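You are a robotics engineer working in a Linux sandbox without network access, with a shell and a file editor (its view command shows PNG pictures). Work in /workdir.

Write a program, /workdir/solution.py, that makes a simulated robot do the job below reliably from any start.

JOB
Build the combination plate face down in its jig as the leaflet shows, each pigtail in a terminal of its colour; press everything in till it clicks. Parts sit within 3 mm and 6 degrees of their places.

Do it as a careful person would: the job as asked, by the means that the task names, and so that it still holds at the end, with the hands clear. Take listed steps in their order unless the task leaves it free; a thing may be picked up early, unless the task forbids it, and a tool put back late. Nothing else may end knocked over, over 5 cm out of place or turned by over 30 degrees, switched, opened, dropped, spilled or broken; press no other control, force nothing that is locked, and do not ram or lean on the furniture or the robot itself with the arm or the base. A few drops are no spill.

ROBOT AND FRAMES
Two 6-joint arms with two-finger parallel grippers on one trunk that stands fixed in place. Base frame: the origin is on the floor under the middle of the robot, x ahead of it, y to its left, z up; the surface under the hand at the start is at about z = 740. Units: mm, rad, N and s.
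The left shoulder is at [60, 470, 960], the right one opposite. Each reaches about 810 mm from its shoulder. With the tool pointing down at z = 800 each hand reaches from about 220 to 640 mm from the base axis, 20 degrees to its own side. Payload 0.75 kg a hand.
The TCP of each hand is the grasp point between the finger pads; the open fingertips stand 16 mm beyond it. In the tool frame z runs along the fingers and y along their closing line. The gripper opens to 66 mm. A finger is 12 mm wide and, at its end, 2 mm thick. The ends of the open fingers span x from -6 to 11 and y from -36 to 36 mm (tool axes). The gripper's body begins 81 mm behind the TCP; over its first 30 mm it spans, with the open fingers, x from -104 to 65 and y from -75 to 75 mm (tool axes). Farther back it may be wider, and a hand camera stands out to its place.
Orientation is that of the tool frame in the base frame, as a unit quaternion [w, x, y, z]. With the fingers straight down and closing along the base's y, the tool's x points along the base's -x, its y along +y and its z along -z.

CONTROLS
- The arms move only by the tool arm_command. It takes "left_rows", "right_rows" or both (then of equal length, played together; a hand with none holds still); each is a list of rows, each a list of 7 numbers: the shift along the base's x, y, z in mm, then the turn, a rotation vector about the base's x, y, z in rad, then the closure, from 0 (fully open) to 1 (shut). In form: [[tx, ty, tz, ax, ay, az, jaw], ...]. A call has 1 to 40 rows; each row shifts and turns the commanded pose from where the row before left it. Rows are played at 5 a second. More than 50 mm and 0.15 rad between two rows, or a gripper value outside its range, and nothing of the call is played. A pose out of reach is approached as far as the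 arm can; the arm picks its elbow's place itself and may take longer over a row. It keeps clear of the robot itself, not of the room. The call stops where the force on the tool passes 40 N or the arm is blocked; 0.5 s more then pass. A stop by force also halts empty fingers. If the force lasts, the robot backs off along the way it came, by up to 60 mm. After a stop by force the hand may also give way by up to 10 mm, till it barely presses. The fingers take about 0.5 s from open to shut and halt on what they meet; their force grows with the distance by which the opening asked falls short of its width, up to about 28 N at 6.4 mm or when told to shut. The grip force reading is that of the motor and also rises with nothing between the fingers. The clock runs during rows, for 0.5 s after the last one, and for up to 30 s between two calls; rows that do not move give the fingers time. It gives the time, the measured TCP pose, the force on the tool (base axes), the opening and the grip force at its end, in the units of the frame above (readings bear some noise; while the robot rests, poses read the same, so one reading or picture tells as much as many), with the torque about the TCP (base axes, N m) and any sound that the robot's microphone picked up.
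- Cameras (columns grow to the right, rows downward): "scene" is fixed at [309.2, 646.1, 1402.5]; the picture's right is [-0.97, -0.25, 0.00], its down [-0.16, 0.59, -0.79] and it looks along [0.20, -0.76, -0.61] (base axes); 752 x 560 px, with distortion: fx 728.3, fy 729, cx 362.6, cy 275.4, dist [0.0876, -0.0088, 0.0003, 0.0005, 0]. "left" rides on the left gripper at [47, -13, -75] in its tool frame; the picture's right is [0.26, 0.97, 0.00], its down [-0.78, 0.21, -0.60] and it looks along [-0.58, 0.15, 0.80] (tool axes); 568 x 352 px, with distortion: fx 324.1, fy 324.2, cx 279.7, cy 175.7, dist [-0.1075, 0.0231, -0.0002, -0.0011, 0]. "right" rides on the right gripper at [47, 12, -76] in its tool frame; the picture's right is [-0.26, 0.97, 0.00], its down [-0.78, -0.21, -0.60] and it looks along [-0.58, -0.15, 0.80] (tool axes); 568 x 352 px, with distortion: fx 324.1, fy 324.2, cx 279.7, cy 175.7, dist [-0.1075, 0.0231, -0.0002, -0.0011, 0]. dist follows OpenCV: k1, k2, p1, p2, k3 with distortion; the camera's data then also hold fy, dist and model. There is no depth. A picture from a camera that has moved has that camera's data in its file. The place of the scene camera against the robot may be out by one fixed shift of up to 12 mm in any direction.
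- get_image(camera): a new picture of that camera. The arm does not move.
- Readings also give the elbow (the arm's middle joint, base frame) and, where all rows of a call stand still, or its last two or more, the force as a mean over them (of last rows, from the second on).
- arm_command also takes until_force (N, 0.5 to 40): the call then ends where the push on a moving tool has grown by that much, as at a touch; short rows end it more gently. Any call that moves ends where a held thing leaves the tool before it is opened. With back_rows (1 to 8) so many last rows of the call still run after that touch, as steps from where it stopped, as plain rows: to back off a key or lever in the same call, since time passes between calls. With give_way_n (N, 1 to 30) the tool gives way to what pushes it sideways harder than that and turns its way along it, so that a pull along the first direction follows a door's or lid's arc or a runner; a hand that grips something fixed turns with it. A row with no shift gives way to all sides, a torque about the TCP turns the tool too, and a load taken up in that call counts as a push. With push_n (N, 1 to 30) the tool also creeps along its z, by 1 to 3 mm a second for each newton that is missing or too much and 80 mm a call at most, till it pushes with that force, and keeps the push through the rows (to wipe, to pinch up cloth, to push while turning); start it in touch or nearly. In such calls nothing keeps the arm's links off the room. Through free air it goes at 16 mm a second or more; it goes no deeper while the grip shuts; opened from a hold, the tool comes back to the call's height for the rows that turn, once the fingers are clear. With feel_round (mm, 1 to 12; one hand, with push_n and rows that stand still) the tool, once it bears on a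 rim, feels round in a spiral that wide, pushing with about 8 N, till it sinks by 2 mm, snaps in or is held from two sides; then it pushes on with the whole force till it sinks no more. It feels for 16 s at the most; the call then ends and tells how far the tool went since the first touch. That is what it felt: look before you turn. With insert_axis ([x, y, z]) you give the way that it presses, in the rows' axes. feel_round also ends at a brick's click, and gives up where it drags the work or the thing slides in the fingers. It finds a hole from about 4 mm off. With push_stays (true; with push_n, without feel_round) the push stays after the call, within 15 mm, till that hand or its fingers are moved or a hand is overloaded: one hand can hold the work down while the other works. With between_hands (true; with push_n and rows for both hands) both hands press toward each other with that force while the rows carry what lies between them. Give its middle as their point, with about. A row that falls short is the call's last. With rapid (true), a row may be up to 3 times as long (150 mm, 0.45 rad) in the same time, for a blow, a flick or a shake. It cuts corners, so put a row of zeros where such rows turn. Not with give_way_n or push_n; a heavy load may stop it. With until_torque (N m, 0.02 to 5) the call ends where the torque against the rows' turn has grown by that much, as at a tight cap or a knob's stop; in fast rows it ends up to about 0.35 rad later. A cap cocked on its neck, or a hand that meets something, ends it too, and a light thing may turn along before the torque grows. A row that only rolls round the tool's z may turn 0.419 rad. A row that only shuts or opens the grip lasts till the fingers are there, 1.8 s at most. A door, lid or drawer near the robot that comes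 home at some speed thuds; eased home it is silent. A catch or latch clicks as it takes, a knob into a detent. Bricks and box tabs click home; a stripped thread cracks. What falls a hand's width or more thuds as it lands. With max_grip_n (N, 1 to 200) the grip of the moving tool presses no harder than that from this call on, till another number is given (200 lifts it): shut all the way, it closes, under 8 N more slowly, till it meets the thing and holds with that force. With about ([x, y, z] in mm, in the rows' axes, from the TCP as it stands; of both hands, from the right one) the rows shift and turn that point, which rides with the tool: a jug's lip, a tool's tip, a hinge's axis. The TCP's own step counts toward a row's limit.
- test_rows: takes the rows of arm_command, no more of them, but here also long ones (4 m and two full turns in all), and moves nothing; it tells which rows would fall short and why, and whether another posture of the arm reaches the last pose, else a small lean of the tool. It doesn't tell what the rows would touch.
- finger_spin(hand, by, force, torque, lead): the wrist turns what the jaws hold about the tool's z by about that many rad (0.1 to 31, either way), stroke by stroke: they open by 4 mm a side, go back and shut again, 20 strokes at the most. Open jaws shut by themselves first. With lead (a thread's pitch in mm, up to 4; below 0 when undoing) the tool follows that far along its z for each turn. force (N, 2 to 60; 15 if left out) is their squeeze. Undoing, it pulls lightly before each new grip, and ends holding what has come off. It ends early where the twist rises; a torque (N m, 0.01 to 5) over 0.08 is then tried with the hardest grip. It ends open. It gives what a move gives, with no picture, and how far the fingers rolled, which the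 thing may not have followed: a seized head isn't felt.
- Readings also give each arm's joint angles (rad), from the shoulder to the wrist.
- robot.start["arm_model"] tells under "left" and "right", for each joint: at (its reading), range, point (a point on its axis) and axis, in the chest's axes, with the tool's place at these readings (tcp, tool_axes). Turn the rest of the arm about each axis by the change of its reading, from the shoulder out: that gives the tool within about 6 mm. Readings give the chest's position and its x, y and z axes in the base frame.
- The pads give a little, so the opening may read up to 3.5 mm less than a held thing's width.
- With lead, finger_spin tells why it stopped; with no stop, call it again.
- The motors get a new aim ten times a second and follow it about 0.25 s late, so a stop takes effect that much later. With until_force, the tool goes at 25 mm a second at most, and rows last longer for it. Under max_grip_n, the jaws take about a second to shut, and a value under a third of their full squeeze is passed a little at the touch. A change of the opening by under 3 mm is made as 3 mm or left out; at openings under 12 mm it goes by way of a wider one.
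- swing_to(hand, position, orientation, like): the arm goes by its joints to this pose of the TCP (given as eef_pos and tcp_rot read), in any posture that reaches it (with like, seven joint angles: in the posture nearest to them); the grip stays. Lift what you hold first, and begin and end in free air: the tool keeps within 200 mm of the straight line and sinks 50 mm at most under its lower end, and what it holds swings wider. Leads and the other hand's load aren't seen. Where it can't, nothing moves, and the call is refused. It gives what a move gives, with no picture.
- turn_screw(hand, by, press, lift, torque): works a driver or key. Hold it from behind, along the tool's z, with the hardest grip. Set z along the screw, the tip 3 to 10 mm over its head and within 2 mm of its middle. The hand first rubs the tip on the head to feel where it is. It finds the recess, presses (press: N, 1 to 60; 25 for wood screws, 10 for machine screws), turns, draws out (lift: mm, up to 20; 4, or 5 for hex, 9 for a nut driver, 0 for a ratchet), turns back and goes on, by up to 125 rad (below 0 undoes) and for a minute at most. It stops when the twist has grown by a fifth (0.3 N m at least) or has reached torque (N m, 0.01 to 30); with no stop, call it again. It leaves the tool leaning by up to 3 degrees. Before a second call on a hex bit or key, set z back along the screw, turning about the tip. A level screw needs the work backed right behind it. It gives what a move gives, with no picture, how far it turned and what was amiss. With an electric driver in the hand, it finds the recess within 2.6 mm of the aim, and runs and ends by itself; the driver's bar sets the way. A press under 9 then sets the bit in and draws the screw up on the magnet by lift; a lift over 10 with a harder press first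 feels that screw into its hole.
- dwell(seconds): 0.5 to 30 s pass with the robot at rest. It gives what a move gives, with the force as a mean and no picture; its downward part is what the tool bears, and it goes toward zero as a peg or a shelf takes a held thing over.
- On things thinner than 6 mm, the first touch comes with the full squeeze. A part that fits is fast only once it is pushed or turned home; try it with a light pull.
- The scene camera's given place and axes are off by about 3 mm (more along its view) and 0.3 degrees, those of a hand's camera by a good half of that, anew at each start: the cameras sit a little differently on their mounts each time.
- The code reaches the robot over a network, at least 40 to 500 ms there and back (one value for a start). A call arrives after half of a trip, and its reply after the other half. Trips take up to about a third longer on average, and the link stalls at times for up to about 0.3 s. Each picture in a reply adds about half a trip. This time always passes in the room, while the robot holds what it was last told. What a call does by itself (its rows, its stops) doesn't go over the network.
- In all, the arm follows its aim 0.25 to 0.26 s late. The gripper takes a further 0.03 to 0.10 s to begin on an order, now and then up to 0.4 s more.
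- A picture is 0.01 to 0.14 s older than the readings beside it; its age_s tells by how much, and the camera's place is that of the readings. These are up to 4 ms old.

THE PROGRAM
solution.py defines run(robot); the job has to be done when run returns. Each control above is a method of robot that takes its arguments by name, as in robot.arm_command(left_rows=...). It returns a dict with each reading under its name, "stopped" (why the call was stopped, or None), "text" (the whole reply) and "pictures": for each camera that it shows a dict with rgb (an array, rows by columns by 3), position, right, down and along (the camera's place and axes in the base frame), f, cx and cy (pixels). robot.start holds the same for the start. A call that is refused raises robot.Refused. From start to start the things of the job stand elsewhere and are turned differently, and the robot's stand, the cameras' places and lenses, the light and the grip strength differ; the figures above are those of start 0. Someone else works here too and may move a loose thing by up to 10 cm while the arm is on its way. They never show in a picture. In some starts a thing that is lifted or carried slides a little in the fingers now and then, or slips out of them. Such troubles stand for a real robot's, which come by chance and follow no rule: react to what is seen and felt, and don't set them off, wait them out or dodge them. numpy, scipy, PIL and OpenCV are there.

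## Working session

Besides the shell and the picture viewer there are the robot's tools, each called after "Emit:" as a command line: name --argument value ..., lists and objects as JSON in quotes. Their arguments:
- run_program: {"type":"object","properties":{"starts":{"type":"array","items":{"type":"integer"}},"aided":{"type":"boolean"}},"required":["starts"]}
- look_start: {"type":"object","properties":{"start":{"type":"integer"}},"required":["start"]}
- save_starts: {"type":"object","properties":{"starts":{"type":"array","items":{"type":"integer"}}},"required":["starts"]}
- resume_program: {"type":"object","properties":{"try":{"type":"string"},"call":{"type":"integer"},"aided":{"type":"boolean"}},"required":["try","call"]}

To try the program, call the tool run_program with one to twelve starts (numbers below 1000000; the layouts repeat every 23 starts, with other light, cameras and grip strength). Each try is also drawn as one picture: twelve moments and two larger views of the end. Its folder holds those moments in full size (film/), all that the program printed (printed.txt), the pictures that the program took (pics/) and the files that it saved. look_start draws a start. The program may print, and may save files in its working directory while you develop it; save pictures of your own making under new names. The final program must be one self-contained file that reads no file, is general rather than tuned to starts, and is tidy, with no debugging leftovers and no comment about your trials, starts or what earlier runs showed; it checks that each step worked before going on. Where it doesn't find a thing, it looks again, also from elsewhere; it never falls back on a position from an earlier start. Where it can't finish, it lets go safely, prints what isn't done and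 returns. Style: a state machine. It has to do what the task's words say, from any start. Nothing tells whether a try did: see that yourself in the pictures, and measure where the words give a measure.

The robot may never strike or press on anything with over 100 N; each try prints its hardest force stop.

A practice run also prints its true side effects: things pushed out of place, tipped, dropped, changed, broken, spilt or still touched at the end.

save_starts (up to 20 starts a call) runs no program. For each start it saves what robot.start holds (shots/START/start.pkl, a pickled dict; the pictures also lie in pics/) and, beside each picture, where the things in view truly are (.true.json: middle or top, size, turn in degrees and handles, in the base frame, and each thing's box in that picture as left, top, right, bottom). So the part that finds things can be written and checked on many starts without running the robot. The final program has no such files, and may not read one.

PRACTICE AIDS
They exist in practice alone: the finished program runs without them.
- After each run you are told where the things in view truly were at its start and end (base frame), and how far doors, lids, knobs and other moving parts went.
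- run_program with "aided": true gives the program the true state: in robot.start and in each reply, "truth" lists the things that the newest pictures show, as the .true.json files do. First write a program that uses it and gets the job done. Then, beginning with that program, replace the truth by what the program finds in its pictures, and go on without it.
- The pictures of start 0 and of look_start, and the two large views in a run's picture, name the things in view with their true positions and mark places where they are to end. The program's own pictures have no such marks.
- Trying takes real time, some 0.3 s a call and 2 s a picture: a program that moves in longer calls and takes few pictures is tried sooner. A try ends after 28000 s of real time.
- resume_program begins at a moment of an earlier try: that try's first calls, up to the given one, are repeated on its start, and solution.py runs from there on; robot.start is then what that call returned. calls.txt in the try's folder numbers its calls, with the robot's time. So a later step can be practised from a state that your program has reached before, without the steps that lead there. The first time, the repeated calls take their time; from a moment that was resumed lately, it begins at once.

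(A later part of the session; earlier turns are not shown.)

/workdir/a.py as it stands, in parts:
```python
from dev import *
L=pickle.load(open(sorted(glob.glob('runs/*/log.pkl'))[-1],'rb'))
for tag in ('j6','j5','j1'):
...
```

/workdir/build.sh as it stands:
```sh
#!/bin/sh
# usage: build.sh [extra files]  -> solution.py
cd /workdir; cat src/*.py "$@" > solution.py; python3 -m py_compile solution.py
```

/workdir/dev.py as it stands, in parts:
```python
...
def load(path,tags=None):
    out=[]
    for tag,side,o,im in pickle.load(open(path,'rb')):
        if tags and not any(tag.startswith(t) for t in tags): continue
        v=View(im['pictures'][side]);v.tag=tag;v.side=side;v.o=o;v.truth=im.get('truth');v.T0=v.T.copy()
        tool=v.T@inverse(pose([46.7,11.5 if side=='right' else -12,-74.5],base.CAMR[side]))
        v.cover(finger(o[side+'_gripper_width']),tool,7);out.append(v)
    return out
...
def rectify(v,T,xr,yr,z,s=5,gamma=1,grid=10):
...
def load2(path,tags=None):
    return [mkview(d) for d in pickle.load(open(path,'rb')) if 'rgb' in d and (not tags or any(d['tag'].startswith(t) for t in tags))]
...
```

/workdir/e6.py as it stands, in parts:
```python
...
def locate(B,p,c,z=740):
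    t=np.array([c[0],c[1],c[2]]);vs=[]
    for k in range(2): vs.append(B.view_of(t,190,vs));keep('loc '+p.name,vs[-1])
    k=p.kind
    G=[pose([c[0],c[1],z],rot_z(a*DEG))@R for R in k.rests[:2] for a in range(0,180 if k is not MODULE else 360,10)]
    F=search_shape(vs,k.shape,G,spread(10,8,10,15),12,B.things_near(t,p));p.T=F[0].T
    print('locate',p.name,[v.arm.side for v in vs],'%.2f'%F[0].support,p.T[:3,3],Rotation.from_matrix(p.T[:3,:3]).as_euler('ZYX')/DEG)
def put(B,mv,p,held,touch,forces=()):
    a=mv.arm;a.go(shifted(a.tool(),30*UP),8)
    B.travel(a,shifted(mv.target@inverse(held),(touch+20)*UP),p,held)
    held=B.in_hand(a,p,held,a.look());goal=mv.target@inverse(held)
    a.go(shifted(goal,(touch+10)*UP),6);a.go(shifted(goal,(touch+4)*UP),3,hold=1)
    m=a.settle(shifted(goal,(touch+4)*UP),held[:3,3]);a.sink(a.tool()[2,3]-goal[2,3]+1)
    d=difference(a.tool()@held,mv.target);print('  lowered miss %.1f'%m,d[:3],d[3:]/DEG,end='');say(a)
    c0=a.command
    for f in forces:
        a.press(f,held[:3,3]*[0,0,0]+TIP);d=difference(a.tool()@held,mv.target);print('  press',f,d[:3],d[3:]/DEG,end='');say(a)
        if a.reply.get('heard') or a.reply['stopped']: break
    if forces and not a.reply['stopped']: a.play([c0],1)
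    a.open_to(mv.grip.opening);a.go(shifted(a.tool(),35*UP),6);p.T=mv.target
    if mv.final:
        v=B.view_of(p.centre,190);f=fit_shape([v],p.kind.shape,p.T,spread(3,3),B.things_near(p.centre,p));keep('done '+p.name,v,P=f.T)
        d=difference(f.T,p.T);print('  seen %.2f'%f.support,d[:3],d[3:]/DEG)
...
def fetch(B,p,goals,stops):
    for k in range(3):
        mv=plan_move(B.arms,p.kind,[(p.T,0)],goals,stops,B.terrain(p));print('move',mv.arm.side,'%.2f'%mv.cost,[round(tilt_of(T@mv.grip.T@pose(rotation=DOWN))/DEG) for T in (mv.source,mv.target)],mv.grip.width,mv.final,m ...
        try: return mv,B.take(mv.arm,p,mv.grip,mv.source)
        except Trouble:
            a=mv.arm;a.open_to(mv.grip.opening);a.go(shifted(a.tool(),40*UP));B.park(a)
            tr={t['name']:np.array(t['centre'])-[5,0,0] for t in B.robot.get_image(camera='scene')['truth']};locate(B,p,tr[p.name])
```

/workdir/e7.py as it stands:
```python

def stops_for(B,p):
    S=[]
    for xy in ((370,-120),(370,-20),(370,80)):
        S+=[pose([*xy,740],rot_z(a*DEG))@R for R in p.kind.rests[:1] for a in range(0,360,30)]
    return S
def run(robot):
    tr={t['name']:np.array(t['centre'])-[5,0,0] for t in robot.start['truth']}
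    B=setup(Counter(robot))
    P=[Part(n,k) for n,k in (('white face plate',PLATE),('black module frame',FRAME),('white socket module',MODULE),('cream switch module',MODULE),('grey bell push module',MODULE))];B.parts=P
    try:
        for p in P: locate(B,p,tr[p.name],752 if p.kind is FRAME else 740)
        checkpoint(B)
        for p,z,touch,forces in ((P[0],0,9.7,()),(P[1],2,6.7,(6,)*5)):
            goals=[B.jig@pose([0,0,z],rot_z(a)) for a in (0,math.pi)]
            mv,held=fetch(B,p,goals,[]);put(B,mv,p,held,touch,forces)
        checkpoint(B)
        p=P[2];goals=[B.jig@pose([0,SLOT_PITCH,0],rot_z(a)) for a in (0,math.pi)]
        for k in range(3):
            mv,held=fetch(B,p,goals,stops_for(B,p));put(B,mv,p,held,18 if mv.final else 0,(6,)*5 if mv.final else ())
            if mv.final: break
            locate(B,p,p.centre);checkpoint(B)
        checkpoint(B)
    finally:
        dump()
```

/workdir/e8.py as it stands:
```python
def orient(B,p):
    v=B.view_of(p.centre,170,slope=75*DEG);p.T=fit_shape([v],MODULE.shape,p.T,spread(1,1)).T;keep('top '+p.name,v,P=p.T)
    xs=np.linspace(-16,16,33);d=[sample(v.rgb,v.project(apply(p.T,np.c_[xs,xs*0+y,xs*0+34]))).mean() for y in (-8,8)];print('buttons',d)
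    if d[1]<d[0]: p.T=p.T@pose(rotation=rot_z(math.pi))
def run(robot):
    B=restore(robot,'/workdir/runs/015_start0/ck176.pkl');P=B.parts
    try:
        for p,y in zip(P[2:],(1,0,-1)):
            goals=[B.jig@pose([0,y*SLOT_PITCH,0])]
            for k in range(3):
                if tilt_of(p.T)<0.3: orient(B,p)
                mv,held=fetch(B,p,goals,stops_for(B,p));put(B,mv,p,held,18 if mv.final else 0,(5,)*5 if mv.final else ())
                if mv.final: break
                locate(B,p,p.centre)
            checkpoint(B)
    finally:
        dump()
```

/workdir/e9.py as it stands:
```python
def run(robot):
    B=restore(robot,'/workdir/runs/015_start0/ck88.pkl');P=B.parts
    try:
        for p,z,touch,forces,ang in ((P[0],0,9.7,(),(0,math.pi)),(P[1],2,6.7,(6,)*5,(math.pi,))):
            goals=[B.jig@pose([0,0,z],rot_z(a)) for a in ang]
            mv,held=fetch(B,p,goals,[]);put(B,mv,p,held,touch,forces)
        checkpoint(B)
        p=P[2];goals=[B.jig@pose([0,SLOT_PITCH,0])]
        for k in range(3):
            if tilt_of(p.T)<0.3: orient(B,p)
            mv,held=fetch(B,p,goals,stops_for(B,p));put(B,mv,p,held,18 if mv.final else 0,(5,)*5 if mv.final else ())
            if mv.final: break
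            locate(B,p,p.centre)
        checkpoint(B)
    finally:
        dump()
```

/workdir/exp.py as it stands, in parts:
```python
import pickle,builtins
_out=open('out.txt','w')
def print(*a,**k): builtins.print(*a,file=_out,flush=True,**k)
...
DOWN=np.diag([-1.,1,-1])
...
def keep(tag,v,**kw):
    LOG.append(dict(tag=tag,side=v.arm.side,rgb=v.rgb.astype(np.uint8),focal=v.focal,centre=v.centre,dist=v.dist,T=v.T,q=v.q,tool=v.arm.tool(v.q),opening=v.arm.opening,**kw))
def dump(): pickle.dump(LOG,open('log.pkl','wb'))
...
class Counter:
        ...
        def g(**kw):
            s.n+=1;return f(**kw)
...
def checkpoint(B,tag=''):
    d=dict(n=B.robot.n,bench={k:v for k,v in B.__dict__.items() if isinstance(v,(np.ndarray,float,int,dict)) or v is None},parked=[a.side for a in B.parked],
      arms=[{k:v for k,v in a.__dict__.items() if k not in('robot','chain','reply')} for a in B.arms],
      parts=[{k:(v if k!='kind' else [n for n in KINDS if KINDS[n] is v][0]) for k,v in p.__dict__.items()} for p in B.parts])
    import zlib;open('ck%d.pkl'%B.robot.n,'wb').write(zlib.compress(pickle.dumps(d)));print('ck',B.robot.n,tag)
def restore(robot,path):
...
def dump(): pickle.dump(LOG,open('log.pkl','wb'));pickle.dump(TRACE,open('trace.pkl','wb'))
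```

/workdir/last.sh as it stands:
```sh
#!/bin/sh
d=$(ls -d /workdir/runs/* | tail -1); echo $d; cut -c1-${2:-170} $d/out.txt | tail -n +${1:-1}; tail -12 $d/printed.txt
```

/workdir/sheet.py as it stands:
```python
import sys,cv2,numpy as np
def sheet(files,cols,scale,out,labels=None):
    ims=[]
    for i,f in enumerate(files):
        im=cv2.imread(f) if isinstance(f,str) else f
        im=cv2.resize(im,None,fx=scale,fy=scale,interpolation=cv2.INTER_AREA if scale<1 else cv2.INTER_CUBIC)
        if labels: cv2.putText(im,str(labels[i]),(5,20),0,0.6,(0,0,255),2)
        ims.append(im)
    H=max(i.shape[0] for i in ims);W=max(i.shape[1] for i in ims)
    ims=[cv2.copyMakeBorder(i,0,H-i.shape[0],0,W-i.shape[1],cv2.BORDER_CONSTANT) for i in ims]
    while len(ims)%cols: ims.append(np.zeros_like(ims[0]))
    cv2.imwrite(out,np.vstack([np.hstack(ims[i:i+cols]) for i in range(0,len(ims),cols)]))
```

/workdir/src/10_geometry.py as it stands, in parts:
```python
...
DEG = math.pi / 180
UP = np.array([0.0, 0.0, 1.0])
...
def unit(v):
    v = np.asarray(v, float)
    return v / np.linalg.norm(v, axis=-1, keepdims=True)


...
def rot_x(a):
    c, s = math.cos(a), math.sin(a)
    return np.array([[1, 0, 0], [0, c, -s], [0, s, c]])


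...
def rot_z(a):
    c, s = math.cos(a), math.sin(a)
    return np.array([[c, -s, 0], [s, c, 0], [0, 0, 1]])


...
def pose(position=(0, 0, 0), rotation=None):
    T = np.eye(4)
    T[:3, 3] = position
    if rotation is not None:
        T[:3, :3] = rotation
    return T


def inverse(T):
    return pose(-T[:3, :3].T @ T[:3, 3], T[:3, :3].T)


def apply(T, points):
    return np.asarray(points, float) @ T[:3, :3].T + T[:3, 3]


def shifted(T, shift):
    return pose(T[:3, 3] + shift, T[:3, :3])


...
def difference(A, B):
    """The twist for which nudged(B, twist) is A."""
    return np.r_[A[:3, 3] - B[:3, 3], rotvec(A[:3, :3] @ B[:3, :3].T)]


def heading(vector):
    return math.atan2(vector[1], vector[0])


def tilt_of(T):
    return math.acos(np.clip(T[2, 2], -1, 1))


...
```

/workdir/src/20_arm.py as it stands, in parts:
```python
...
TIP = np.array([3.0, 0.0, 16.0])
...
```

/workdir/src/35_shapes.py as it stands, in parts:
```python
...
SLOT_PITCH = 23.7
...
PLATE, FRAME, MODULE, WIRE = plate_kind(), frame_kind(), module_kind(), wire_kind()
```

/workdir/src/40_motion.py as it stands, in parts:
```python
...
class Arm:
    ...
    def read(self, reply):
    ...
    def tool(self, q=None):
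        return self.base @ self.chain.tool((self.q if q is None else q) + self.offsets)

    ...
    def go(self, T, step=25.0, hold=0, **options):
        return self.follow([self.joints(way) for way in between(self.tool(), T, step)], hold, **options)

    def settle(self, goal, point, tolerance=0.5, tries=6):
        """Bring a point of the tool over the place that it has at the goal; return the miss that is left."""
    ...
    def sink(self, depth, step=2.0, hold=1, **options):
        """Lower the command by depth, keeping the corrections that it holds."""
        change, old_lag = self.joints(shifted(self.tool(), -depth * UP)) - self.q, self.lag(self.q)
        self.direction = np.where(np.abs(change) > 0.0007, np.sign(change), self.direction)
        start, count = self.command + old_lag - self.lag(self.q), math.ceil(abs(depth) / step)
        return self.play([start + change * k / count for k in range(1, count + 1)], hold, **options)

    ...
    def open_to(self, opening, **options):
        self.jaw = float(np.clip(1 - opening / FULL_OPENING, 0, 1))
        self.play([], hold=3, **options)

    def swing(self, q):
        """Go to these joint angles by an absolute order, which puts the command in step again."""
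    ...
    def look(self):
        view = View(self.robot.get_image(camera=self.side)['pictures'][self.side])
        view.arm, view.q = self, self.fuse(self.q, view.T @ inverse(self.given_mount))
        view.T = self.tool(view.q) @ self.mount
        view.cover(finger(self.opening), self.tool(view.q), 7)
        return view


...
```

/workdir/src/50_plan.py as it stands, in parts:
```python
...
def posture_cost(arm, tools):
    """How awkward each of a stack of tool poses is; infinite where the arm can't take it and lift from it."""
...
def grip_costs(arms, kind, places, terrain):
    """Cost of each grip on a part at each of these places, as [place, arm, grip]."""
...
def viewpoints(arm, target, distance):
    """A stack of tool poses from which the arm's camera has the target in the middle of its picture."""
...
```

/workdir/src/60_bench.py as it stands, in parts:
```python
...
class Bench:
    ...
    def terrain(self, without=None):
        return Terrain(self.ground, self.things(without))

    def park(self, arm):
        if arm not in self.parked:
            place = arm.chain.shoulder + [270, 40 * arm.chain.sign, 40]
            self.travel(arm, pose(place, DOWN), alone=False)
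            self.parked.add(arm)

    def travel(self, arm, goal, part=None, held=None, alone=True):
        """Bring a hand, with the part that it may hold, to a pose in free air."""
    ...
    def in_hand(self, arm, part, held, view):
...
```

View /workdir/v/t.png

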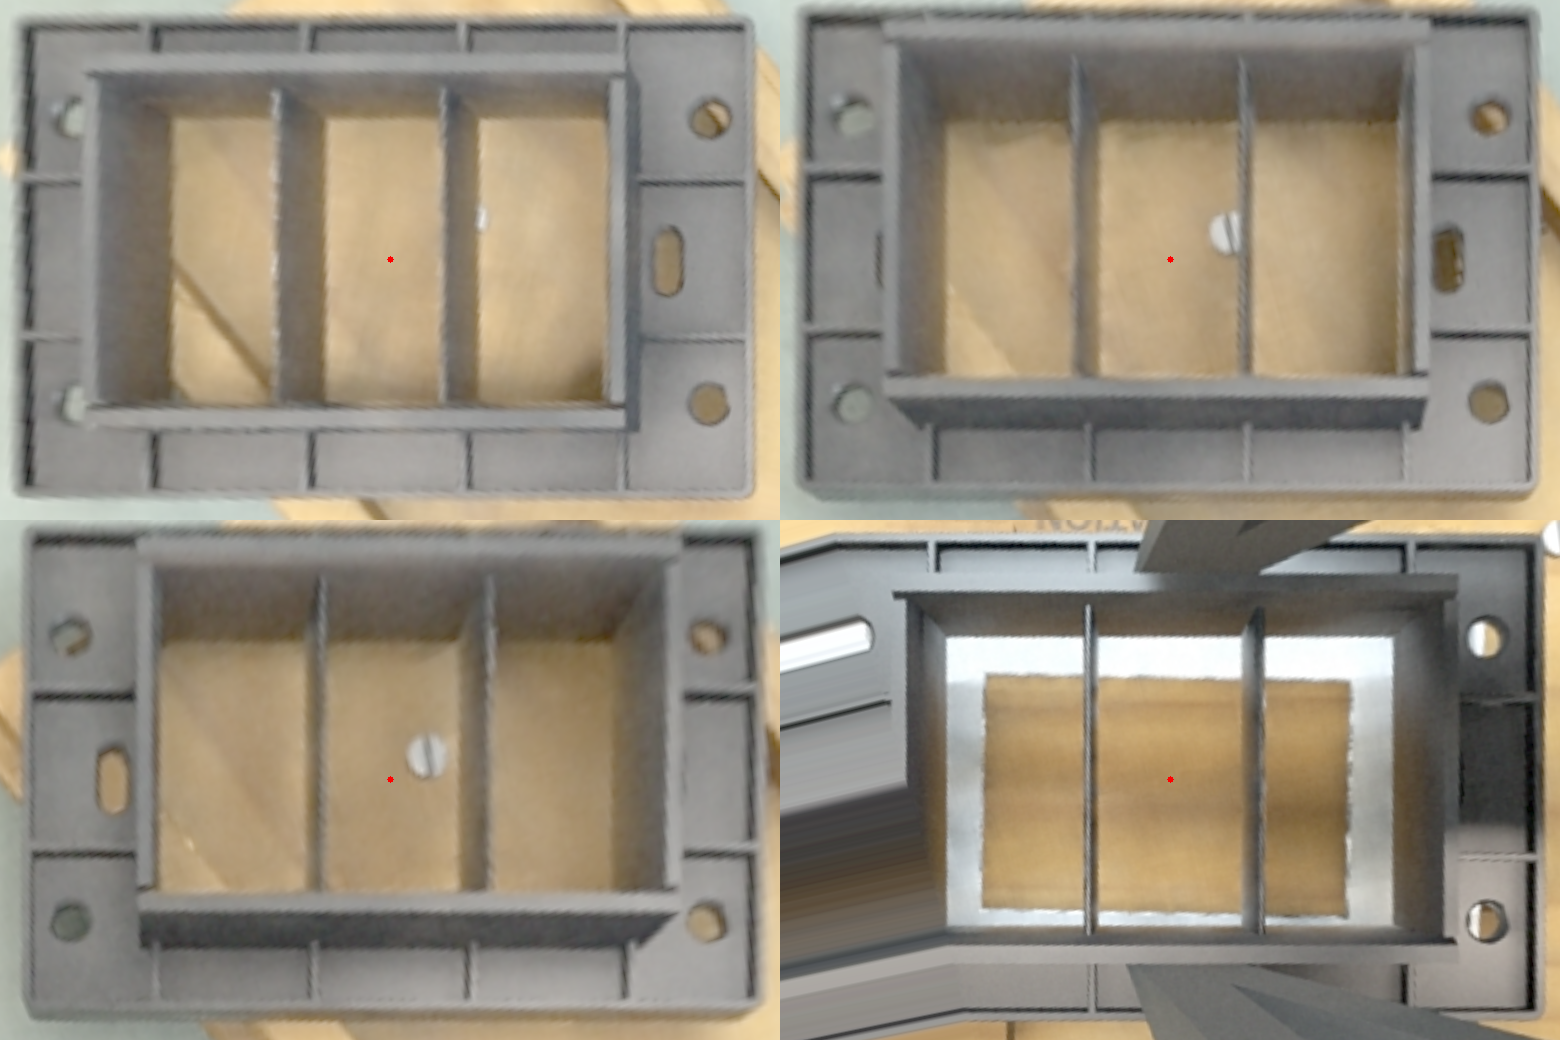

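Emit:
resume_program --try "015_start0" --call 88

```text
start 0: the program crashed; ended at 185 s after 26 calls; force stops 0; side effects: none; picture: runs/022_start0/film.png
truly, at the start (base frame, mm): white face plate middle [313.0, -52.0, 744.0], turned 64.0 degrees; black module frame middle [558.0, 168.0, 761.0], turned -129.0 degrees; white socket module middle [311.0, -208.0, 751.0], turned 84.0 degrees; cream switch module middle [624.0, -107.0, 751.0], turned 88.0 degrees; grey bell push module middle [628.0, -34.0, 751.0], turned 68.0 degrees; blue pigtail middle [548.0, -168.0, 788.0], turned -90.0 degrees; green pigtail middle [549.0, -200.0, 788.0], turned -90.0 degrees; red pigtail middle [511.0, -167.0, 788.0], turned -90.0 degrees; black pigtail middle [548.0, -232.0, 788.0], turned -90.0 degrees; brown pigtail middle [511.0, -198.0, 788.0], turned -90.0 degrees; yellow pigtail middle [547.0, -264.0, 788.0], turned -90.0 degrees; white pigtail middle [512.0, -232.0, 788.0], turned -90.0 degrees; third blue terminal lever middle [443.0, -364.0, 776.0], turned to 60.0 degrees (shut 0.0, open 60.0); third orange terminal lever middle [460.0, -356.0, 776.0], turned to 60.0 degrees (shut 0.0, open 60.0); second blue terminal lever middle [452.0, -382.0, 776.0], turned to 60.0 degrees (shut 0.0, open 60.0); second orange terminal lever middle [469.0, -374.0, 776.0], turned to 60.0 degrees (shut 0.0, open 60.0)
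truly, at the end (base frame, mm): white face plate middle [490.0, -26.0, 767.0], turned -89.0 degrees; black module frame middle [558.0, 168.0, 761.0], turned -129.0 degrees; white socket module middle [311.0, -208.0, 751.0], turned 84.0 degrees; cream switch module middle [624.0, -107.0, 751.0], turned 88.0 degrees; grey bell push module middle [628.0, -34.0, 751.0], turned 68.0 degrees; blue pigtail middle [548.0, -168.0, 788.0], turned -90.0 degrees; green pigtail middle [549.0, -200.0, 788.0], turned -90.0 degrees; red pigtail middle [511.0, -167.0, 788.0], turned -90.0 degrees; black pigtail middle [548.0, -232.0, 788.0], turned -90.0 degrees; brown pigtail middle [511.0, -198.0, 788.0], turned -90.0 degrees; yellow pigtail middle [547.0, -264.0, 788.0], turned -90.0 degrees; white pigtail middle [512.0, -232.0, 788.0], turned -90.0 degrees; combination plate leaflet middle [787.0, 6.0, 873.0], turned -90.0 degrees; third orange terminal lever middle [460.0, -356.0, 776.0], turned to 60.0 degrees (shut 0.0, open 60.0); third blue terminal lever middle [443.0, -364.0, 776.0], turned to 60.0 degrees (shut 0.0, open 60.0); second blue terminal lever middle [452.0, -382.0, 776.0], turned to 60.0 degrees (shut 0.0, open 60.0)
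truly, parts that move: third blue terminal lever turns from 0 (shut) to 60 (open) degrees: 60 at the start, 60 to 60 on the way, 60 at the end; third orange terminal lever turns from 0 (shut) to 60 (open) degrees: 60 at the start, 60 to 60 on the way, 60 at the end; second blue terminal lever turns from 0 (shut) to 60 (open) degrees: 60 at the start, 60 to 60 on the way, 60 at the end; second orange terminal lever turns from 0 (shut) to 60 (open) degrees: 60 at the start, 60 to 60 on the way, 60 at the end; first blue terminal lever turns from 0 (shut) to 60 (open) degrees: 60 at the start, 60 to 60 on the way, 60 at the end
Traceback (most recent call last):
  File "solution.py", line 1273, in run
    mv,held=fetch(B,p,goals,[]);put(B,mv,p,held,touch,forces)
            ~~~~~^^^^^^^^^^^^^^
  File "solution.py", line 1221, in fetch
    mv=plan_move(B.arms,p.kind,[(p.T,0)],goals,stops,B.terrain(p));print('move',mv.arm.side,'%.2f'%mv.cost,[round(tilt_of(T@mv.grip.T@pose(rotation=DOWN))/DEG) for T in (mv.source,mv.target)],mv.grip.width,mv.final,mv.target[:3,3])
                                                                                ^^^^^^
AttributeError: 'NoneType' object has no attribute 'arm'
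```

```bash
cd /workdir && ./last.sh 1 150
```

```text
/workdir/runs/022_start0
move right 0.29 [5, 5] 2.2 True [485.92 -29.65 757.47]
take white face plate miss 0.5 [0.87 0.51 1.43] [-0.1   0.02 -0.36] width 1.5 of 2.2
  in hand 0.59 [-2.12 -0.77  2.43] [ 0.95 -1.78  1.3 ]
  lowered miss 0.4 [-1.08  0.52  3.8 ] [0.1  0.24 0.03]     None [  -8.   -9.    7. -140.  120.   10.] None
  seen 0.60 [ 0.73  1.37 -0.79] [1.62 0.29 0.56]
Traceback (most recent call last):
  File "solution.py", line 1273, in run
    mv,held=fetch(B,p,goals,[]);put(B,mv,p,held,touch,forces)
            ~~~~~^^^^^^^^^^^^^^
  File "solution.py", line 1221, in fetch
    mv=plan_move(B.arms,p.kind,[(p.T,0)],goals,stops,B.terrain(p));print('move',mv.arm.side,'%.2f'%mv.cost,[round(tilt_of(T@mv.grip.T@pose(rotation=DOWN))/DEG) for T in (mv.source,mv.target)],mv.grip.width,mv.final,mv.target[:3,3])
                                                                                ^^^^^^
AttributeError: 'NoneType' object has no attribute 'arm'
```

```bash
cd /workdir && python3 - <<'EOF'
import json,glob
for s in range(23):
    d={}
    for f in glob.glob('shots/%d/pics/*.true.json'%s):
        for t in json.load(open(f))['things']: d[t['name']]=t
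    out=[]
    for n in ('white face plate','black module frame','white socket module','cream switch module','grey bell push module'):
        t=d.get(n);out.append('%4d %4d %3d y%4d t%2d'%(*t['centre'],t['yaw'],t['tilt']) if t else ' '*23)
    print('%2d'%s,' | '.join(out))
EOF
```

```text
 0  313  -52 744 y  64 t 0 |  558  168 761 y-129 t 0 |  311 -208 751 y  84 t90 |  624 -107 751 y  88 t90 |  628  -34 751 y  68 t90
 1  375  -47 744 y  73 t 0 |  533  211 760 y  37 t11 |  653  -69 751 y 132 t90 |  491 -237 751 y 121 t90 |  657 -263 751 y -56 t90
 2  343   12 744 y  82 t 0 |  545   78 760 y -39 t 6 |  426 -121 751 y-149 t90 |  658 -197 751 y -46 t90 |  437 -270 751 y  99 t90
 3  357   42 753 y  12 t 8 |  530   46 759 y  -7 t16 |  426 -310 751 y   9 t90 |  407 -222 751 y  76 t90 |  620  -69 751 y  71 t90
 4  367  120 754 y 127 t 9 |  581  182 757 y-143 t 9 |  610  -67 751 y 129 t90 |  273 -283 751 y  -7 t90 |  371 -140 751 y  11 t90
 5  342   27 744 y  35 t 0 |  589  249 755 y -94 t 7 |  649 -211 751 y -51 t90 |  382 -145 751 y -99 t90 |  650  -64 751 y -47 t90
 6  467  239 753 y 119 t 7 |  653  190 759 y 147 t11 |  359  -16 751 y -35 t90 |  514 -189 751 y-166 t90 |  309   81 751 y 137 t90
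 7  465  159 753 y  35 t12 |  658  129 756 y 108 t13 |  412 -183 751 y-142 t90 |  515 -206 757 y  97 t 0 |  389    2 751 y -21 t90
 8  351   40 744 y -30 t 0 |  533  134 759 y-165 t 8 |  345 -256 751 y 131 t90 |  408 -112 751 y -45 t90 |  459 -273 751 y -66 t90
 9  377  196 753 y 158 t12 |  597  317 759 y -46 t10 |  348  -57 751 y -10 t90 |  324   72 751 y -81 t90 |  397   95 751 y -48 t90
10  406  103 753 y -18 t 8 |  582   25 760 y -54 t 6 |  626 -256 751 y 131 t90 |  343 -157 751 y-147 t90 |  343  -39 751 y 137 t90
11  501  119 755 y  37 t 9 |  665 -255 748 y  78 t 0 |  422 -183 751 y-139 t90 |  429  -54 751 y  -7 t90 |  348  -13 751 y-178 t90
12  440  130 753 y 148 t 8 |  588  222 758 y  92 t11 |  621 -343 751 y-126 t90 |  684 -186 751 y -76 t90 |  311 -253 751 y -59 t90
13  429  314 756 y 114 t10 |  589  301 761 y-156 t 0 |  415  -68 751 y  99 t90 |  301   59 751 y  72 t90 |  622   13 751 y-126 t90
14  431  134 756 y -32 t 6 |  581   76 760 y  79 t 6 |  593  -63 751 y 149 t90 |  378  -52 751 y-172 t90 |  314 -316 751 y  79 t90
15  365  -46 744 y-147 t 0 |  576  191 760 y  22 t 8 |  669  -98 751 y  73 t90 |  496 -271 751 y  23 t90 |                        
16  325   77 744 y  43 t 0 |  515  221 759 y-107 t10 |  393  -43 751 y -27 t90 |  453 -273 751 y -57 t90 |  455 -190 751 y-103 t90
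17  401  130 754 y-162 t 7 |  550  228 758 y-103 t 9 |  365  -18 751 y  97 t90 |  584 -332 751 y  -6 t90 |  352 -316 751 y 107 t90
18  342   61 744 y -86 t 0 |  596  -49 755 y 108 t 6 |  357 -108 751 y  22 t90 |  341 -195 751 y -39 t90 |  381 -345 751 y-173 t90
19  408  123 752 y-135 t 8 |  579  162 760 y -45 t11 |  473 -238 751 y-141 t90 |  596 -404 751 y-177 t90 |  396 -155 751 y  77 t90
20  448  265 756 y -96 t11 |  339   86 748 y   0 t 0 |  609 -120 751 y-145 t90 |  565 -298 751 y -68 t90 |  355 -106 751 y-165 t90
21  336   21 744 y -28 t 0 |  581  176 761 y  73 t 0 |  620  -26 751 y 155 t90 |  619 -249 751 y  -3 t90 |  372  -96 751 y -57 t90
22  403  202 757 y-113 t 0 |  596  286 757 y-135 t 8 |  421 -126 751 y 120 t90 |  363 -217 751 y -61 t90 |  585 -288 751 y -16 t90
```

```bash
cd /workdir
cat > dev2.py <<'EOF'
from dev import *
exec(open('exp.py').read().replace("_out=open('out.txt','w')","_out=sys.stdout"))
class Fake:
    start=None;Refused=Exception
EOF
cat > t1.py <<'EOF'
from dev2 import *
B=restore(Fake(),'runs/015_start0/ck88.pkl');p=B.parts[1];Tn=B.terrain(p)
G=[B.jig@pose([0,0,2],rot_z(a)) for a in (0,math.pi)]
c=grip_costs(B.arms,p.kind,[p.T]+G,Tn)
np.set_printoptions(precision=1)
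print(c[:,1,:34:2]);print(c[:,1,1:34:2])
p=B.parts[3];Tn=B.terrain(p);c=grip_costs(B.arms,p.kind,[p.T],Tn);print(np.isfinite(c).sum(-1))
T=np.array([p.T@g.T for g in p.kind.grips]);print([np.isfinite(posture_cost(a,T)).sum() for a in B.arms]);print(p.T)
EOF
python3 t1.py
```

```text
[[1.2 0.9 0.7 0.5 0.3 0.2 0.1 0.1 0.1 0.2 0.3 0.5 inf inf inf inf inf]
 [1.1 0.8 0.7 inf inf inf inf inf inf inf inf inf inf inf inf inf inf]
 [inf inf inf inf inf inf inf inf inf inf inf inf inf 0.9 0.8 0.9 1.2]]
[[inf 0.9 0.6 0.5 0.3 0.2 0.1 0.1 0.1 0.2 0.3 0.5 inf inf inf inf inf]
 [1.2 0.9 0.8 0.9 inf inf inf inf inf inf inf inf inf inf inf inf inf]
 [inf inf inf inf inf inf inf inf inf inf inf inf inf inf 0.7 0.8 1.1]]
[[0 0]]
[np.int64(6), np.int64(0)]
[[  -1.    -0.     0.   618.5]
 [   0.    -0.     1.  -124.4]
 [  -0.     1.     0.   751.6]
 [   0.     0.     0.     1. ]]
```

```bash
cd /workdir && python3 - <<'EOF'
s=open('e9.py').read()
s=s.replace("""            mv,held=fetch(B,p,goals,[]);put(B,mv,p,held,touch,forces)
""","""            for k in range(3):
                mv,held=fetch(B,p,goals,[pose([340,60,740],rot_z(a*DEG)) for a in range(0,360,20)]);put(B,mv,p,held,touch if mv.final else 0,forces if mv.final else ())
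                if mv.final: break
""")
open('e9.py','w').write(s)
s=open('e6.py').read()
s=s.replace("held=B.in_hand(a,p,held,a.look());goal","held=B.in_hand(a,p,held,a.look()) if p.kind is not PLATE else held;goal")
open('e6.py','w').write(s)
EOF
./build.sh exp.py e6.py e7.py e8.py e9.py
```

```text
(no output)
```

Emit:
resume_program --try "015_start0" --call 88

```text
start 0: the program ran to its end; ended at 363 s after 134 calls; force stops 0; side effects: none; picture: runs/023_start0/film.png
truly, at the start (base frame, mm): white face plate middle [313.0, -52.0, 744.0], turned 64.0 degrees; black module frame middle [558.0, 168.0, 761.0], turned -129.0 degrees; white socket module middle [311.0, -208.0, 751.0], turned 84.0 degrees; cream switch module middle [624.0, -107.0, 751.0], turned 88.0 degrees; grey bell push module middle [628.0, -34.0, 751.0], turned 68.0 degrees; blue pigtail middle [548.0, -168.0, 788.0], turned -90.0 degrees; green pigtail middle [549.0, -200.0, 788.0], turned -90.0 degrees; red pigtail middle [511.0, -167.0, 788.0], turned -90.0 degrees; black pigtail middle [548.0, -232.0, 788.0], turned -90.0 degrees; brown pigtail middle [511.0, -198.0, 788.0], turned -90.0 degrees; yellow pigtail middle [547.0, -264.0, 788.0], turned -90.0 degrees; white pigtail middle [512.0, -232.0, 788.0], turned -90.0 degrees; third blue terminal lever middle [443.0, -364.0, 776.0], turned to 60.0 degrees (shut 0.0, open 60.0); third orange terminal lever middle [460.0, -356.0, 776.0], turned to 60.0 degrees (shut 0.0, open 60.0); second blue terminal lever middle [452.0, -382.0, 776.0], turned to 60.0 degrees (shut 0.0, open 60.0); second orange terminal lever middle [469.0, -374.0, 776.0], turned to 60.0 degrees (shut 0.0, open 60.0)
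truly, at the end (base frame, mm): white face plate middle [490.0, -29.0, 762.0], turned -90.0 degrees; black module frame middle [490.0, -29.0, 768.0], turned -90.0 degrees; white socket module middle [490.0, -5.0, 776.0], turned -90.0 degrees; cream switch module middle [624.0, -107.0, 751.0], turned 88.0 degrees; grey bell push module middle [628.0, -34.0, 751.0], turned 68.0 degrees; blue pigtail middle [548.0, -168.0, 788.0], turned -90.0 degrees; green pigtail middle [549.0, -200.0, 788.0], turned -90.0 degrees; red pigtail middle [511.0, -167.0, 788.0], turned -90.0 degrees; black pigtail middle [548.0, -232.0, 788.0], turned -90.0 degrees; brown pigtail middle [511.0, -198.0, 788.0], turned -90.0 degrees; combination plate leaflet middle [787.0, 6.0, 873.0], turned -90.0 degrees; third orange terminal lever middle [460.0, -356.0, 776.0], turned to 60.0 degrees (shut 0.0, open 60.0); third blue terminal lever middle [443.0, -364.0, 776.0], turned to 60.0 degrees (shut 0.0, open 60.0); second blue terminal lever middle [452.0, -382.0, 776.0], turned to 60.0 degrees (shut 0.0, open 60.0); lever-terminal switch middle [460.0, -378.0, 754.0], turned -65.0 degrees; first blue terminal lever middle [460.0, -399.0, 776.0], turned to 60.0 degrees (shut 0.0, open 60.0)
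truly, parts that move: third blue terminal lever turns from 0 (shut) to 60 (open) degrees: 60 at the start, 60 to 60 on the way, 60 at the end; third orange terminal lever turns from 0 (shut) to 60 (open) degrees: 60 at the start, 60 to 60 on the way, 60 at the end; second blue terminal lever turns from 0 (shut) to 60 (open) degrees: 60 at the start, 60 to 60 on the way, 60 at the end; second orange terminal lever turns from 0 (shut) to 60 (open) degrees: 60 at the start, 60 to 60 on the way, 60 at the end; first orange terminal lever turns from 0 (shut) to 60 (open) degrees: 60 at the start, 60 to 60 on the way, 60 at the end; first blue terminal lever turns from 0 (shut) to 60 (open) degrees: 60 at the start, 60 to 60 on the way, 60 at the end
```

```bash
cd /workdir && ./last.sh 1 130
```

```text
/workdir/runs/023_start0
move right 0.29 [5, 5] 2.2 True [485.92 -29.65 757.47]
take white face plate miss 0.3 [0.97 0.85 0.78] [ 0.13 -0.1   0.02] width 1.5 of 2.2
  lowered miss 0.5 [1.51 0.85 6.56] [ 0.31 -0.58  0.19]     None [ -3.  -4.   5. -90. 100.  10.] None
  seen 0.76 [-0.26  0.24  0.92] [-0.29 -0.4  -0.49]
move left 4.45 [5, 5] 53 False [340.  60. 740.]
take black module frame miss 0.1 [ 0.58 -0.6   1.87] [ 0.04 -0.51 -0.15] width 51.9 of 53
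  in hand 0.60 [-0.09  0.6   0.75] [ 0.03 -0.02 -0.21]
  lowered miss 0.3 [-0.15  0.05  3.28] [ 0.23 -0.04 -0.27]     None [  -5.    7.    8.  180. -100.  -20.] None
move right 0.32 [15, 15] 53 True [485.92 -29.65 759.47]
take black module frame miss 0.5 [1.1  0.16 1.54] [-0.17 -0.1  -0.23] width 51.9 of 53
  in hand 0.49 [ 0.32  0.28 -0.76] [ 0.73 -1.24  0.  ]
  lowered miss 0.7 [0.35 0.09 3.51] [ 0.3  -0.03 -0.13]     None [  -6.   -6.    5. -260.  150.   30.] None
  press 6 [0.38 0.47 2.4 ] [ 0.35 -0.08 -0.19]     None [  -4.   -3.   11. -150. -140.  -70.] None
  press 6 [ 0.08 -0.17  1.59] [ 0.12 -0.12 -0.08]     None [  -8.   -7.   16.  160. -250.  -60.] None
  press 6 [-0.05 -0.37  1.18] [ 0.11 -0.09  0.18]     None [  -4.   -1.   20.   20. -750. -190.] snap
  seen 0.51 [ 0.3  -0.05  1.99] [-0.26 -0.32  0.  ]
ck 166 
move right 7.58 [40, 50] 40 False [ 370. -120.  740.]
take white socket module miss 0.3 [-0.83 -0.89  0.46] [-0.42 -0.08 -0.29] width 39.6 of 40
  in hand 0.70 [-0.88 -0.29  0.94] [ 0.01 -0.65 -0.86]
  lowered miss 0.5 [0.14 0.56 0.99] [0.08 0.04 0.08]     None [  -3.   -5.    3. -170.   10. -120.] None
locate white socket module ['right', 'right'] 0.72 [ 369.76 -118.09  740.47] [30.97 -0.26 -1.97]
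buttons [np.float32(254.49248), np.float32(203.41441)]
move right 0.82 [22, 20] 40 True [486.05  -5.95 757.46]
take white socket module miss 0.2 [ 0.92 -0.43  0.84] [-0.11 -0.05 -0.12] width 39.3 of 40
  in hand 0.93 [-1.02 -0.63 -2.64] [ 0.6  -2.78 -0.21]
  lowered miss 0.3 [ 0.35  1.34 10.26] [0.46 0.02 0.  ]     None [  -8.   -7.   13. -320.  350.  150.] None
  press 5 [0.57 2.67 8.32] [ 1.06 -0.   -0.04]     None [   5.    3.   18. -220.  320.  120.] None
  press 5 [0.37 2.46 7.12] [ 1.   -0.08 -0.15]     None [  -2.   -1.   16.  280. -160. -110.] None
  press 5 [0.01 2.12 5.34] [ 0.91 -0.24  0.1 ]     None [   3.    4.   17.  500. -120. -150.] snap
  seen 0.68 [-0.77  0.76  3.92] [ 2.45 -0.24  0.04]
ck 222 
```

```bash
cd /workdir
python3 - <<'EOF'
import pickle
T=pickle.load(open('/workdir/runs/023_start0/trace.pkl','rb'))
print([(t['n'],t['who'][1]) for t in T if t['who'][1] in('sink','press') ])
EOF
cat > e9.py <<'EOF'
def run(robot):
    B=restore(robot,'/workdir/runs/023_start0/ck166.pkl');a=B.right;P=B.parts;N=157
    t=[t for t in pickle.load(open('/workdir/runs/023_start0/trace.pkl','rb')) if t['n']==N][0];print(t['who'])
    a.read(robot.start);a.command=t['cmd'];a.direction=t['dir'];a.jaw=1.0;G=a.tool();B.robot.n=N;a.heard=[]
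    def rep(tag):
        d=difference(a.tool(),G);print(tag,d[:3],d[3:]/DEG,a.wrench[:3],a.reply.get('heard'))
    def truth():
        print([(t['name'][:11],t['foot_top_z'],t['tilt']) for t in B.robot.get_image(camera='scene')['truth'] if 'plate' in t['name'][-5:] or 'frame' in t['name'] or 'socket' in t['name']])
    try:
        truth()
        for k in (2,5,10,20): a.go(shifted(G,k*UP),2,1);rep('up')
        truth()
        a.go(shifted(G,8*UP),3,1);a.settle(shifted(G,8*UP),TIP);a.sink(a.tool()[2,3]-G[2,3]-2);rep('down');a.open_to(66);truth();a.go(shifted(G,40*UP),5)
        p=P[2];goals=[B.jig@pose([0,SLOT_PITCH,8])];P[1].T=shifted(P[1].T,3*UP)
        for k in range(3):
            if tilt_of(p.T)<0.3: orient(B,p)
            mv,held=fetch(B,p,goals,stops_for(B,p));put(B,mv,p,held,14 if mv.final else 0,())
            if mv.final: break
            locate(B,p,p.centre)
        B.park(a);truth();checkpoint(B)
        mv,held=fetch(B,p,goals,[]);G=a.tool()
        for k in (2,5,10,20,30): a.go(shifted(G,k*UP),2,1);rep('up')
        truth()
    finally: dump()
EOF
./build.sh exp.py e6.py e7.py e8.py e9.py
```

```text
[(95, 'sink'), (106, 'sink'), (122, 'sink'), (132, 'sink'), (143, 'sink'), (157, 'sink'), (158, 'press'), (159, 'press'), (160, 'press'), (173, 'sink'), (183, 'sink'), (201, 'sink'), (212, 'sink'), (213, 'press'), (214, 'press'), (215, 'press')]
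```

Emit:
resume_program --try "023_start0" --call 157 --aided true

```text
start 0: the program crashed; ended at 411 s after 94 calls; force stops 0; side effects: none; picture: runs/024_start0/film.png
truly, at the start (base frame, mm): white face plate middle [313.0, -52.0, 744.0], turned 64.0 degrees; black module frame middle [558.0, 168.0, 761.0], turned -129.0 degrees; white socket module middle [311.0, -208.0, 751.0], turned 84.0 degrees; cream switch module middle [624.0, -107.0, 751.0], turned 88.0 degrees; grey bell push module middle [628.0, -34.0, 751.0], turned 68.0 degrees; blue pigtail middle [548.0, -168.0, 788.0], turned -90.0 degrees; green pigtail middle [549.0, -200.0, 788.0], turned -90.0 degrees; red pigtail middle [511.0, -167.0, 788.0], turned -90.0 degrees; black pigtail middle [548.0, -232.0, 788.0], turned -90.0 degrees; brown pigtail middle [511.0, -198.0, 788.0], turned -90.0 degrees; yellow pigtail middle [547.0, -264.0, 788.0], turned -90.0 degrees; white pigtail middle [512.0, -232.0, 788.0], turned -90.0 degrees; third blue terminal lever middle [443.0, -364.0, 776.0], turned to 60.0 degrees (shut 0.0, open 60.0); third orange terminal lever middle [460.0, -356.0, 776.0], turned to 60.0 degrees (shut 0.0, open 60.0); second blue terminal lever middle [452.0, -382.0, 776.0], turned to 60.0 degrees (shut 0.0, open 60.0); second orange terminal lever middle [469.0, -374.0, 776.0], turned to 60.0 degrees (shut 0.0, open 60.0)
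truly, at the end (base frame, mm): white face plate middle [490.0, -29.0, 762.0], turned -90.0 degrees; black module frame middle [490.0, -29.0, 769.0], turned -90.0 degrees; white socket module middle [490.0, -6.0, 788.0], turned -90.0 degrees; cream switch module middle [624.0, -107.0, 751.0], turned 88.0 degrees; grey bell push module middle [628.0, -34.0, 751.0], turned 68.0 degrees; blue pigtail middle [548.0, -168.0, 788.0], turned -90.0 degrees; green pigtail middle [549.0, -200.0, 788.0], turned -90.0 degrees; red pigtail middle [511.0, -167.0, 788.0], turned -90.0 degrees; black pigtail middle [548.0, -232.0, 788.0], turned -90.0 degrees; yellow pigtail middle [547.0, -264.0, 788.0], turned -90.0 degrees; combination plate leaflet middle [787.0, 6.0, 873.0], turned -90.0 degrees; lever-terminal switch middle [460.0, -378.0, 754.0], turned -65.0 degrees
truly, parts that move: third blue terminal lever turns from 0 (shut) to 60 (open) degrees: 60 at the start, 60 to 60 on the way, 60 at the end; third orange terminal lever turns from 0 (shut) to 60 (open) degrees: 60 at the start, 60 to 60 on the way, 60 at the end; second blue terminal lever turns from 0 (shut) to 60 (open) degrees: 60 at the start, 60 to 60 on the way, 60 at the end; second orange terminal lever turns from 0 (shut) to 60 (open) degrees: 60 at the start, 60 to 60 on the way, 60 at the end; first orange terminal lever turns from 0 (shut) to 60 (open) degrees: 60 at the start, 60 to 60 on the way, 60 at the end; first blue terminal lever turns from 0 (shut) to 60 (open) degrees: 60 at the start, 60 to 60 on the way, 60 at the end
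Traceback (most recent call last):
  File "solution.py", line 1288, in run
    mv,held=fetch(B,p,goals,[]);G=a.tool()
            ~~~~~^^^^^^^^^^^^^^
  File "solution.py", line 1221, in fetch
    mv=plan_move(B.arms,p.kind,[(p.T,0)],goals,stops,B.terrain(p));print('move',mv.arm.side,'%.2f'%mv.cost,[round(tilt_of(T@mv.grip.T@pose(rotation=DOWN))/DEG) for T in (mv.source,mv.target)],mv.grip.width,mv.final,mv.target[:3,3])
                                                                                ^^^^^^
AttributeError: 'NoneType' object has no attribute 'arm'
```

```bash
cd /workdir && ./last.sh 1 170
```

```text
/workdir/runs/024_start0
['play', 'sink', 'put']
[('white face ', [758.0, 767.0], 0), ('black modul', [760.0, 780.0], 2), ('white socke', [740.0, 762.0], 90)]
up [-0.98 -0.62  0.07] [-0.07  0.14  0.07] [ 5.5  6.2 -3.9] None
up [-1.05 -0.73  2.37] [-0.15  0.3   0.15] [ 0.   0.1 -4.8] None
up [-0.06 -0.54  8.71] [-0.07  0.29  0.28] [-1.6 -2.8 -4.4] None
up [-0.06  0.26 20.35] [0.13 0.03 0.14] [ 4.3  4.  -4.2] None
[('white face ', [758.0, 767.0], 0), ('black modul', [780.0, 801.0], 2), ('white socke', [740.0, 762.0], 90)]
down [-0.88 -0.64  1.21] [0.16 0.17 0.16] [-3.4 -2.8  1.5] None
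[('white face ', [758.0, 767.0], 0), ('black modul', [761.0, 777.0], 0), ('white socke', [740.0, 762.0], 90)]
move right 7.59 [40, 50] 40 False [ 370. -120.  740.]
take white socket module miss 0.6 [-0.34 -0.33  1.11] [-0.38 -0.09  0.04] width 39.6 of 40
  in hand 0.78 [-1.56  0.29  1.55] [-0.39 -0.47 -0.32]
  lowered miss 0.4 [-0.02 -1.93  0.08] [-0.47 -0.13 -0.57]     None [  -4.   -9.    3. -140.   50. -140.] None
locate white socket module ['right', 'right'] 0.65 [ 369.5  -121.42  740.68] [29.65  0.23  0.74]
buttons [np.float32(254.40013), np.float32(208.7489)]
move right 0.77 [20, 20] 40 True [486.05  -5.95 765.46]
take white socket module miss 0.8 [ 0.75  0.43 -0.08] [-0.24 -0.11  0.14] width 39.3 of 40
  in hand 0.79 [-0.04 -0.09 -1.04] [ 0.02 -2.1   0.07]
  lowered miss 0.2 [1.19 1.14 7.09] [ 0.53 -0.06  0.14]     None [   1.    2.    6. -220.  230.  110.] None
  seen 0.79 [-2.9   0.56  9.68] [ 2.5  -2.26  0.05]
[('white face ', [758.0, 767.0], 0), ('black modul', [761.0, 777.0], 0), ('white socke', [770.0, 806.0], 3)]
ck 232 
move right 0.74 [20, 20] 40 True [486.05  -5.95 765.46]
take white socket module miss 0.7 [ 0.65 -0.53 -1.22] [-0.02 -0.17 -0.18] width 49.8 of 40
locate white socket module ['right', 'right'] 0.59 [488.8   -5.14 736.31] [179.59   0.82  -1.68]
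Traceback (most recent call last):
  File "solution.py", line 1288, in run
    mv,held=fetch(B,p,goals,[]);G=a.tool()
            ~~~~~^^^^^^^^^^^^^^
  File "solution.py", line 1221, in fetch
    mv=plan_move(B.arms,p.kind,[(p.T,0)],goals,stops,B.terrain(p));print('move',mv.arm.side,'%.2f'%mv.cost,[round(tilt_of(T@mv.grip.T@pose(rotation=DOWN))/DEG) for T in (mv.source,mv.target)],mv.grip.width,mv.final,mv.target[:3,3])
                                                                                ^^^^^^
AttributeError: 'NoneType' object has no attribute 'arm'
```

```bash
cd /workdir
cat > e9.py <<'EOF'
def run(robot):
    B=restore(robot,'/workdir/runs/015_start0/ck88.pkl');r,l=B.arms
    try:
        c=np.array([430,-120,930.]);B.travel(r,pose(c,DOWN));t=c+[0,0,110]
        tools=viewpoints(l,t,330);sight=tools[:,:3,:3]@l.mount[:3,2]
        cost=0.2*posture_cost(l,tools)+10*np.linalg.norm(sight-unit([0.25,-1,-0.1]),axis=1);k=np.argmin(cost);print(cost[k],sight[k],tools[k][:3,3])
        B.travel(l,tools[k],alone=False)
        q=r.q.copy()
        for i,a in enumerate(np.arange(-165,166,30)):
            q[5]=a*DEG;r.swing(q)
            if i==6: r.open_to(0)
            keep('hand',l.look(),R=r.tool(),op=r.opening)
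    finally: dump()
EOF
./build.sh exp.py e6.py e7.py e8.py e9.py
cat > t1.py <<'EOF'
from dev import *
V=load2(sorted(glob.glob('runs/*'))[-1]+'/log.pkl');ims=[]
for v in V:
    R=v.d['R'];e=apply(inverse(R),v.T[:3,3]);az=heading(e);print(round(az/DEG),end=' ')
    P=R@pose(rotation=rot_z(az+math.pi/2)@rot_x(-math.pi/2))
    ims.append(rectify(v,P,(-130,130),(-30,250),0,s=1.55,gamma=0.55,grid=20))
    cv2.putText(ims[-1],'%d'%(az/DEG),(5,20),0,0.7,(255,0,0),2)
sheet(ims,4,1,'v/t.png')
EOF
```

```text
(no output)
```

Emit:
resume_program --try "015_start0" --call 88

```text
start 0: the program ran to its end; ended at 176 s after 29 calls; force stops 0; side effects: none; picture: runs/025_start0/film.png
truly, at the start (base frame, mm): white face plate middle [313.0, -52.0, 744.0], turned 64.0 degrees; black module frame middle [558.0, 168.0, 761.0], turned -129.0 degrees; white socket module middle [311.0, -208.0, 751.0], turned 84.0 degrees; cream switch module middle [624.0, -107.0, 751.0], turned 88.0 degrees; grey bell push module middle [628.0, -34.0, 751.0], turned 68.0 degrees; blue pigtail middle [548.0, -168.0, 788.0], turned -90.0 degrees; green pigtail middle [549.0, -200.0, 788.0], turned -90.0 degrees; red pigtail middle [511.0, -167.0, 788.0], turned -90.0 degrees; black pigtail middle [548.0, -232.0, 788.0], turned -90.0 degrees; brown pigtail middle [511.0, -198.0, 788.0], turned -90.0 degrees; yellow pigtail middle [547.0, -264.0, 788.0], turned -90.0 degrees; white pigtail middle [512.0, -232.0, 788.0], turned -90.0 degrees; third blue terminal lever middle [443.0, -364.0, 776.0], turned to 60.0 degrees (shut 0.0, open 60.0); third orange terminal lever middle [460.0, -356.0, 776.0], turned to 60.0 degrees (shut 0.0, open 60.0); second blue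 terminal lever middle [452.0, -382.0, 776.0], turned to 60.0 degrees (shut 0.0, open 60.0); second orange terminal lever middle [469.0, -374.0, 776.0], turned to 60.0 degrees (shut 0.0, open 60.0)
truly, at the end (base frame, mm): white face plate middle [313.0, -52.0, 744.0], turned 64.0 degrees; black module frame middle [558.0, 168.0, 761.0], turned -129.0 degrees; white socket module middle [311.0, -208.0, 751.0], turned 84.0 degrees; cream switch module middle [624.0, -107.0, 751.0], turned 88.0 degrees; grey bell push module middle [628.0, -34.0, 751.0], turned 68.0 degrees; blue pigtail middle [548.0, -168.0, 788.0], turned -90.0 degrees; green pigtail middle [549.0, -200.0, 788.0], turned -90.0 degrees; red pigtail middle [511.0, -167.0, 788.0], turned -90.0 degrees; black pigtail middle [548.0, -232.0, 788.0], turned -90.0 degrees; brown pigtail middle [511.0, -198.0, 788.0], turned -90.0 degrees; yellow pigtail middle [547.0, -264.0, 788.0], turned -90.0 degrees; white pigtail middle [512.0, -232.0, 788.0], turned -90.0 degrees; third orange terminal lever middle [460.0, -356.0, 776.0], turned to 60.0 degrees (shut 0.0, open 60.0); third blue terminal lever middle [443.0, -364.0, 776.0], turned to 60.0 degrees (shut 0.0, open 60.0); second blue terminal lever middle [452.0, -382.0, 776.0], turned to 60.0 degrees (shut 0.0, open 60.0); lever-terminal switch middle [460.0, -378.0, 754.0], turned -65.0 degrees
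truly, parts that move: third blue terminal lever turns from 0 (shut) to 60 (open) degrees: 60 at the start, 60 to 60 on the way, 60 at the end; third orange terminal lever turns from 0 (shut) to 60 (open) degrees: 60 at the start, 60 to 60 on the way, 60 at the end; second blue terminal lever turns from 0 (shut) to 60 (open) degrees: 60 at the start, 60 to 60 on the way, 60 at the end; second orange terminal lever turns from 0 (shut) to 60 (open) degrees: 60 at the start, 60 to 60 on the way, 60 at the end; first orange terminal lever turns from 0 (shut) to 60 (open) degrees: 60 at the start, 60 to 60 on the way, 60 at the end; first blue terminal lever turns from 0 (shut) to 60 (open) degrees: 60 at the start, 60 to 60 on the way, 60 at the end
```

```bash
cd /workdir && ./last.sh 1 170; python3 t1.py
```

```text
/workdir/runs/025_start0
1.5886153347186527 [ 0.19 -0.96 -0.22] [ 370.86   96.53 1122.28]
-76 -106 -136 -166 164 134 103 74 44 14 -16 -46 
```

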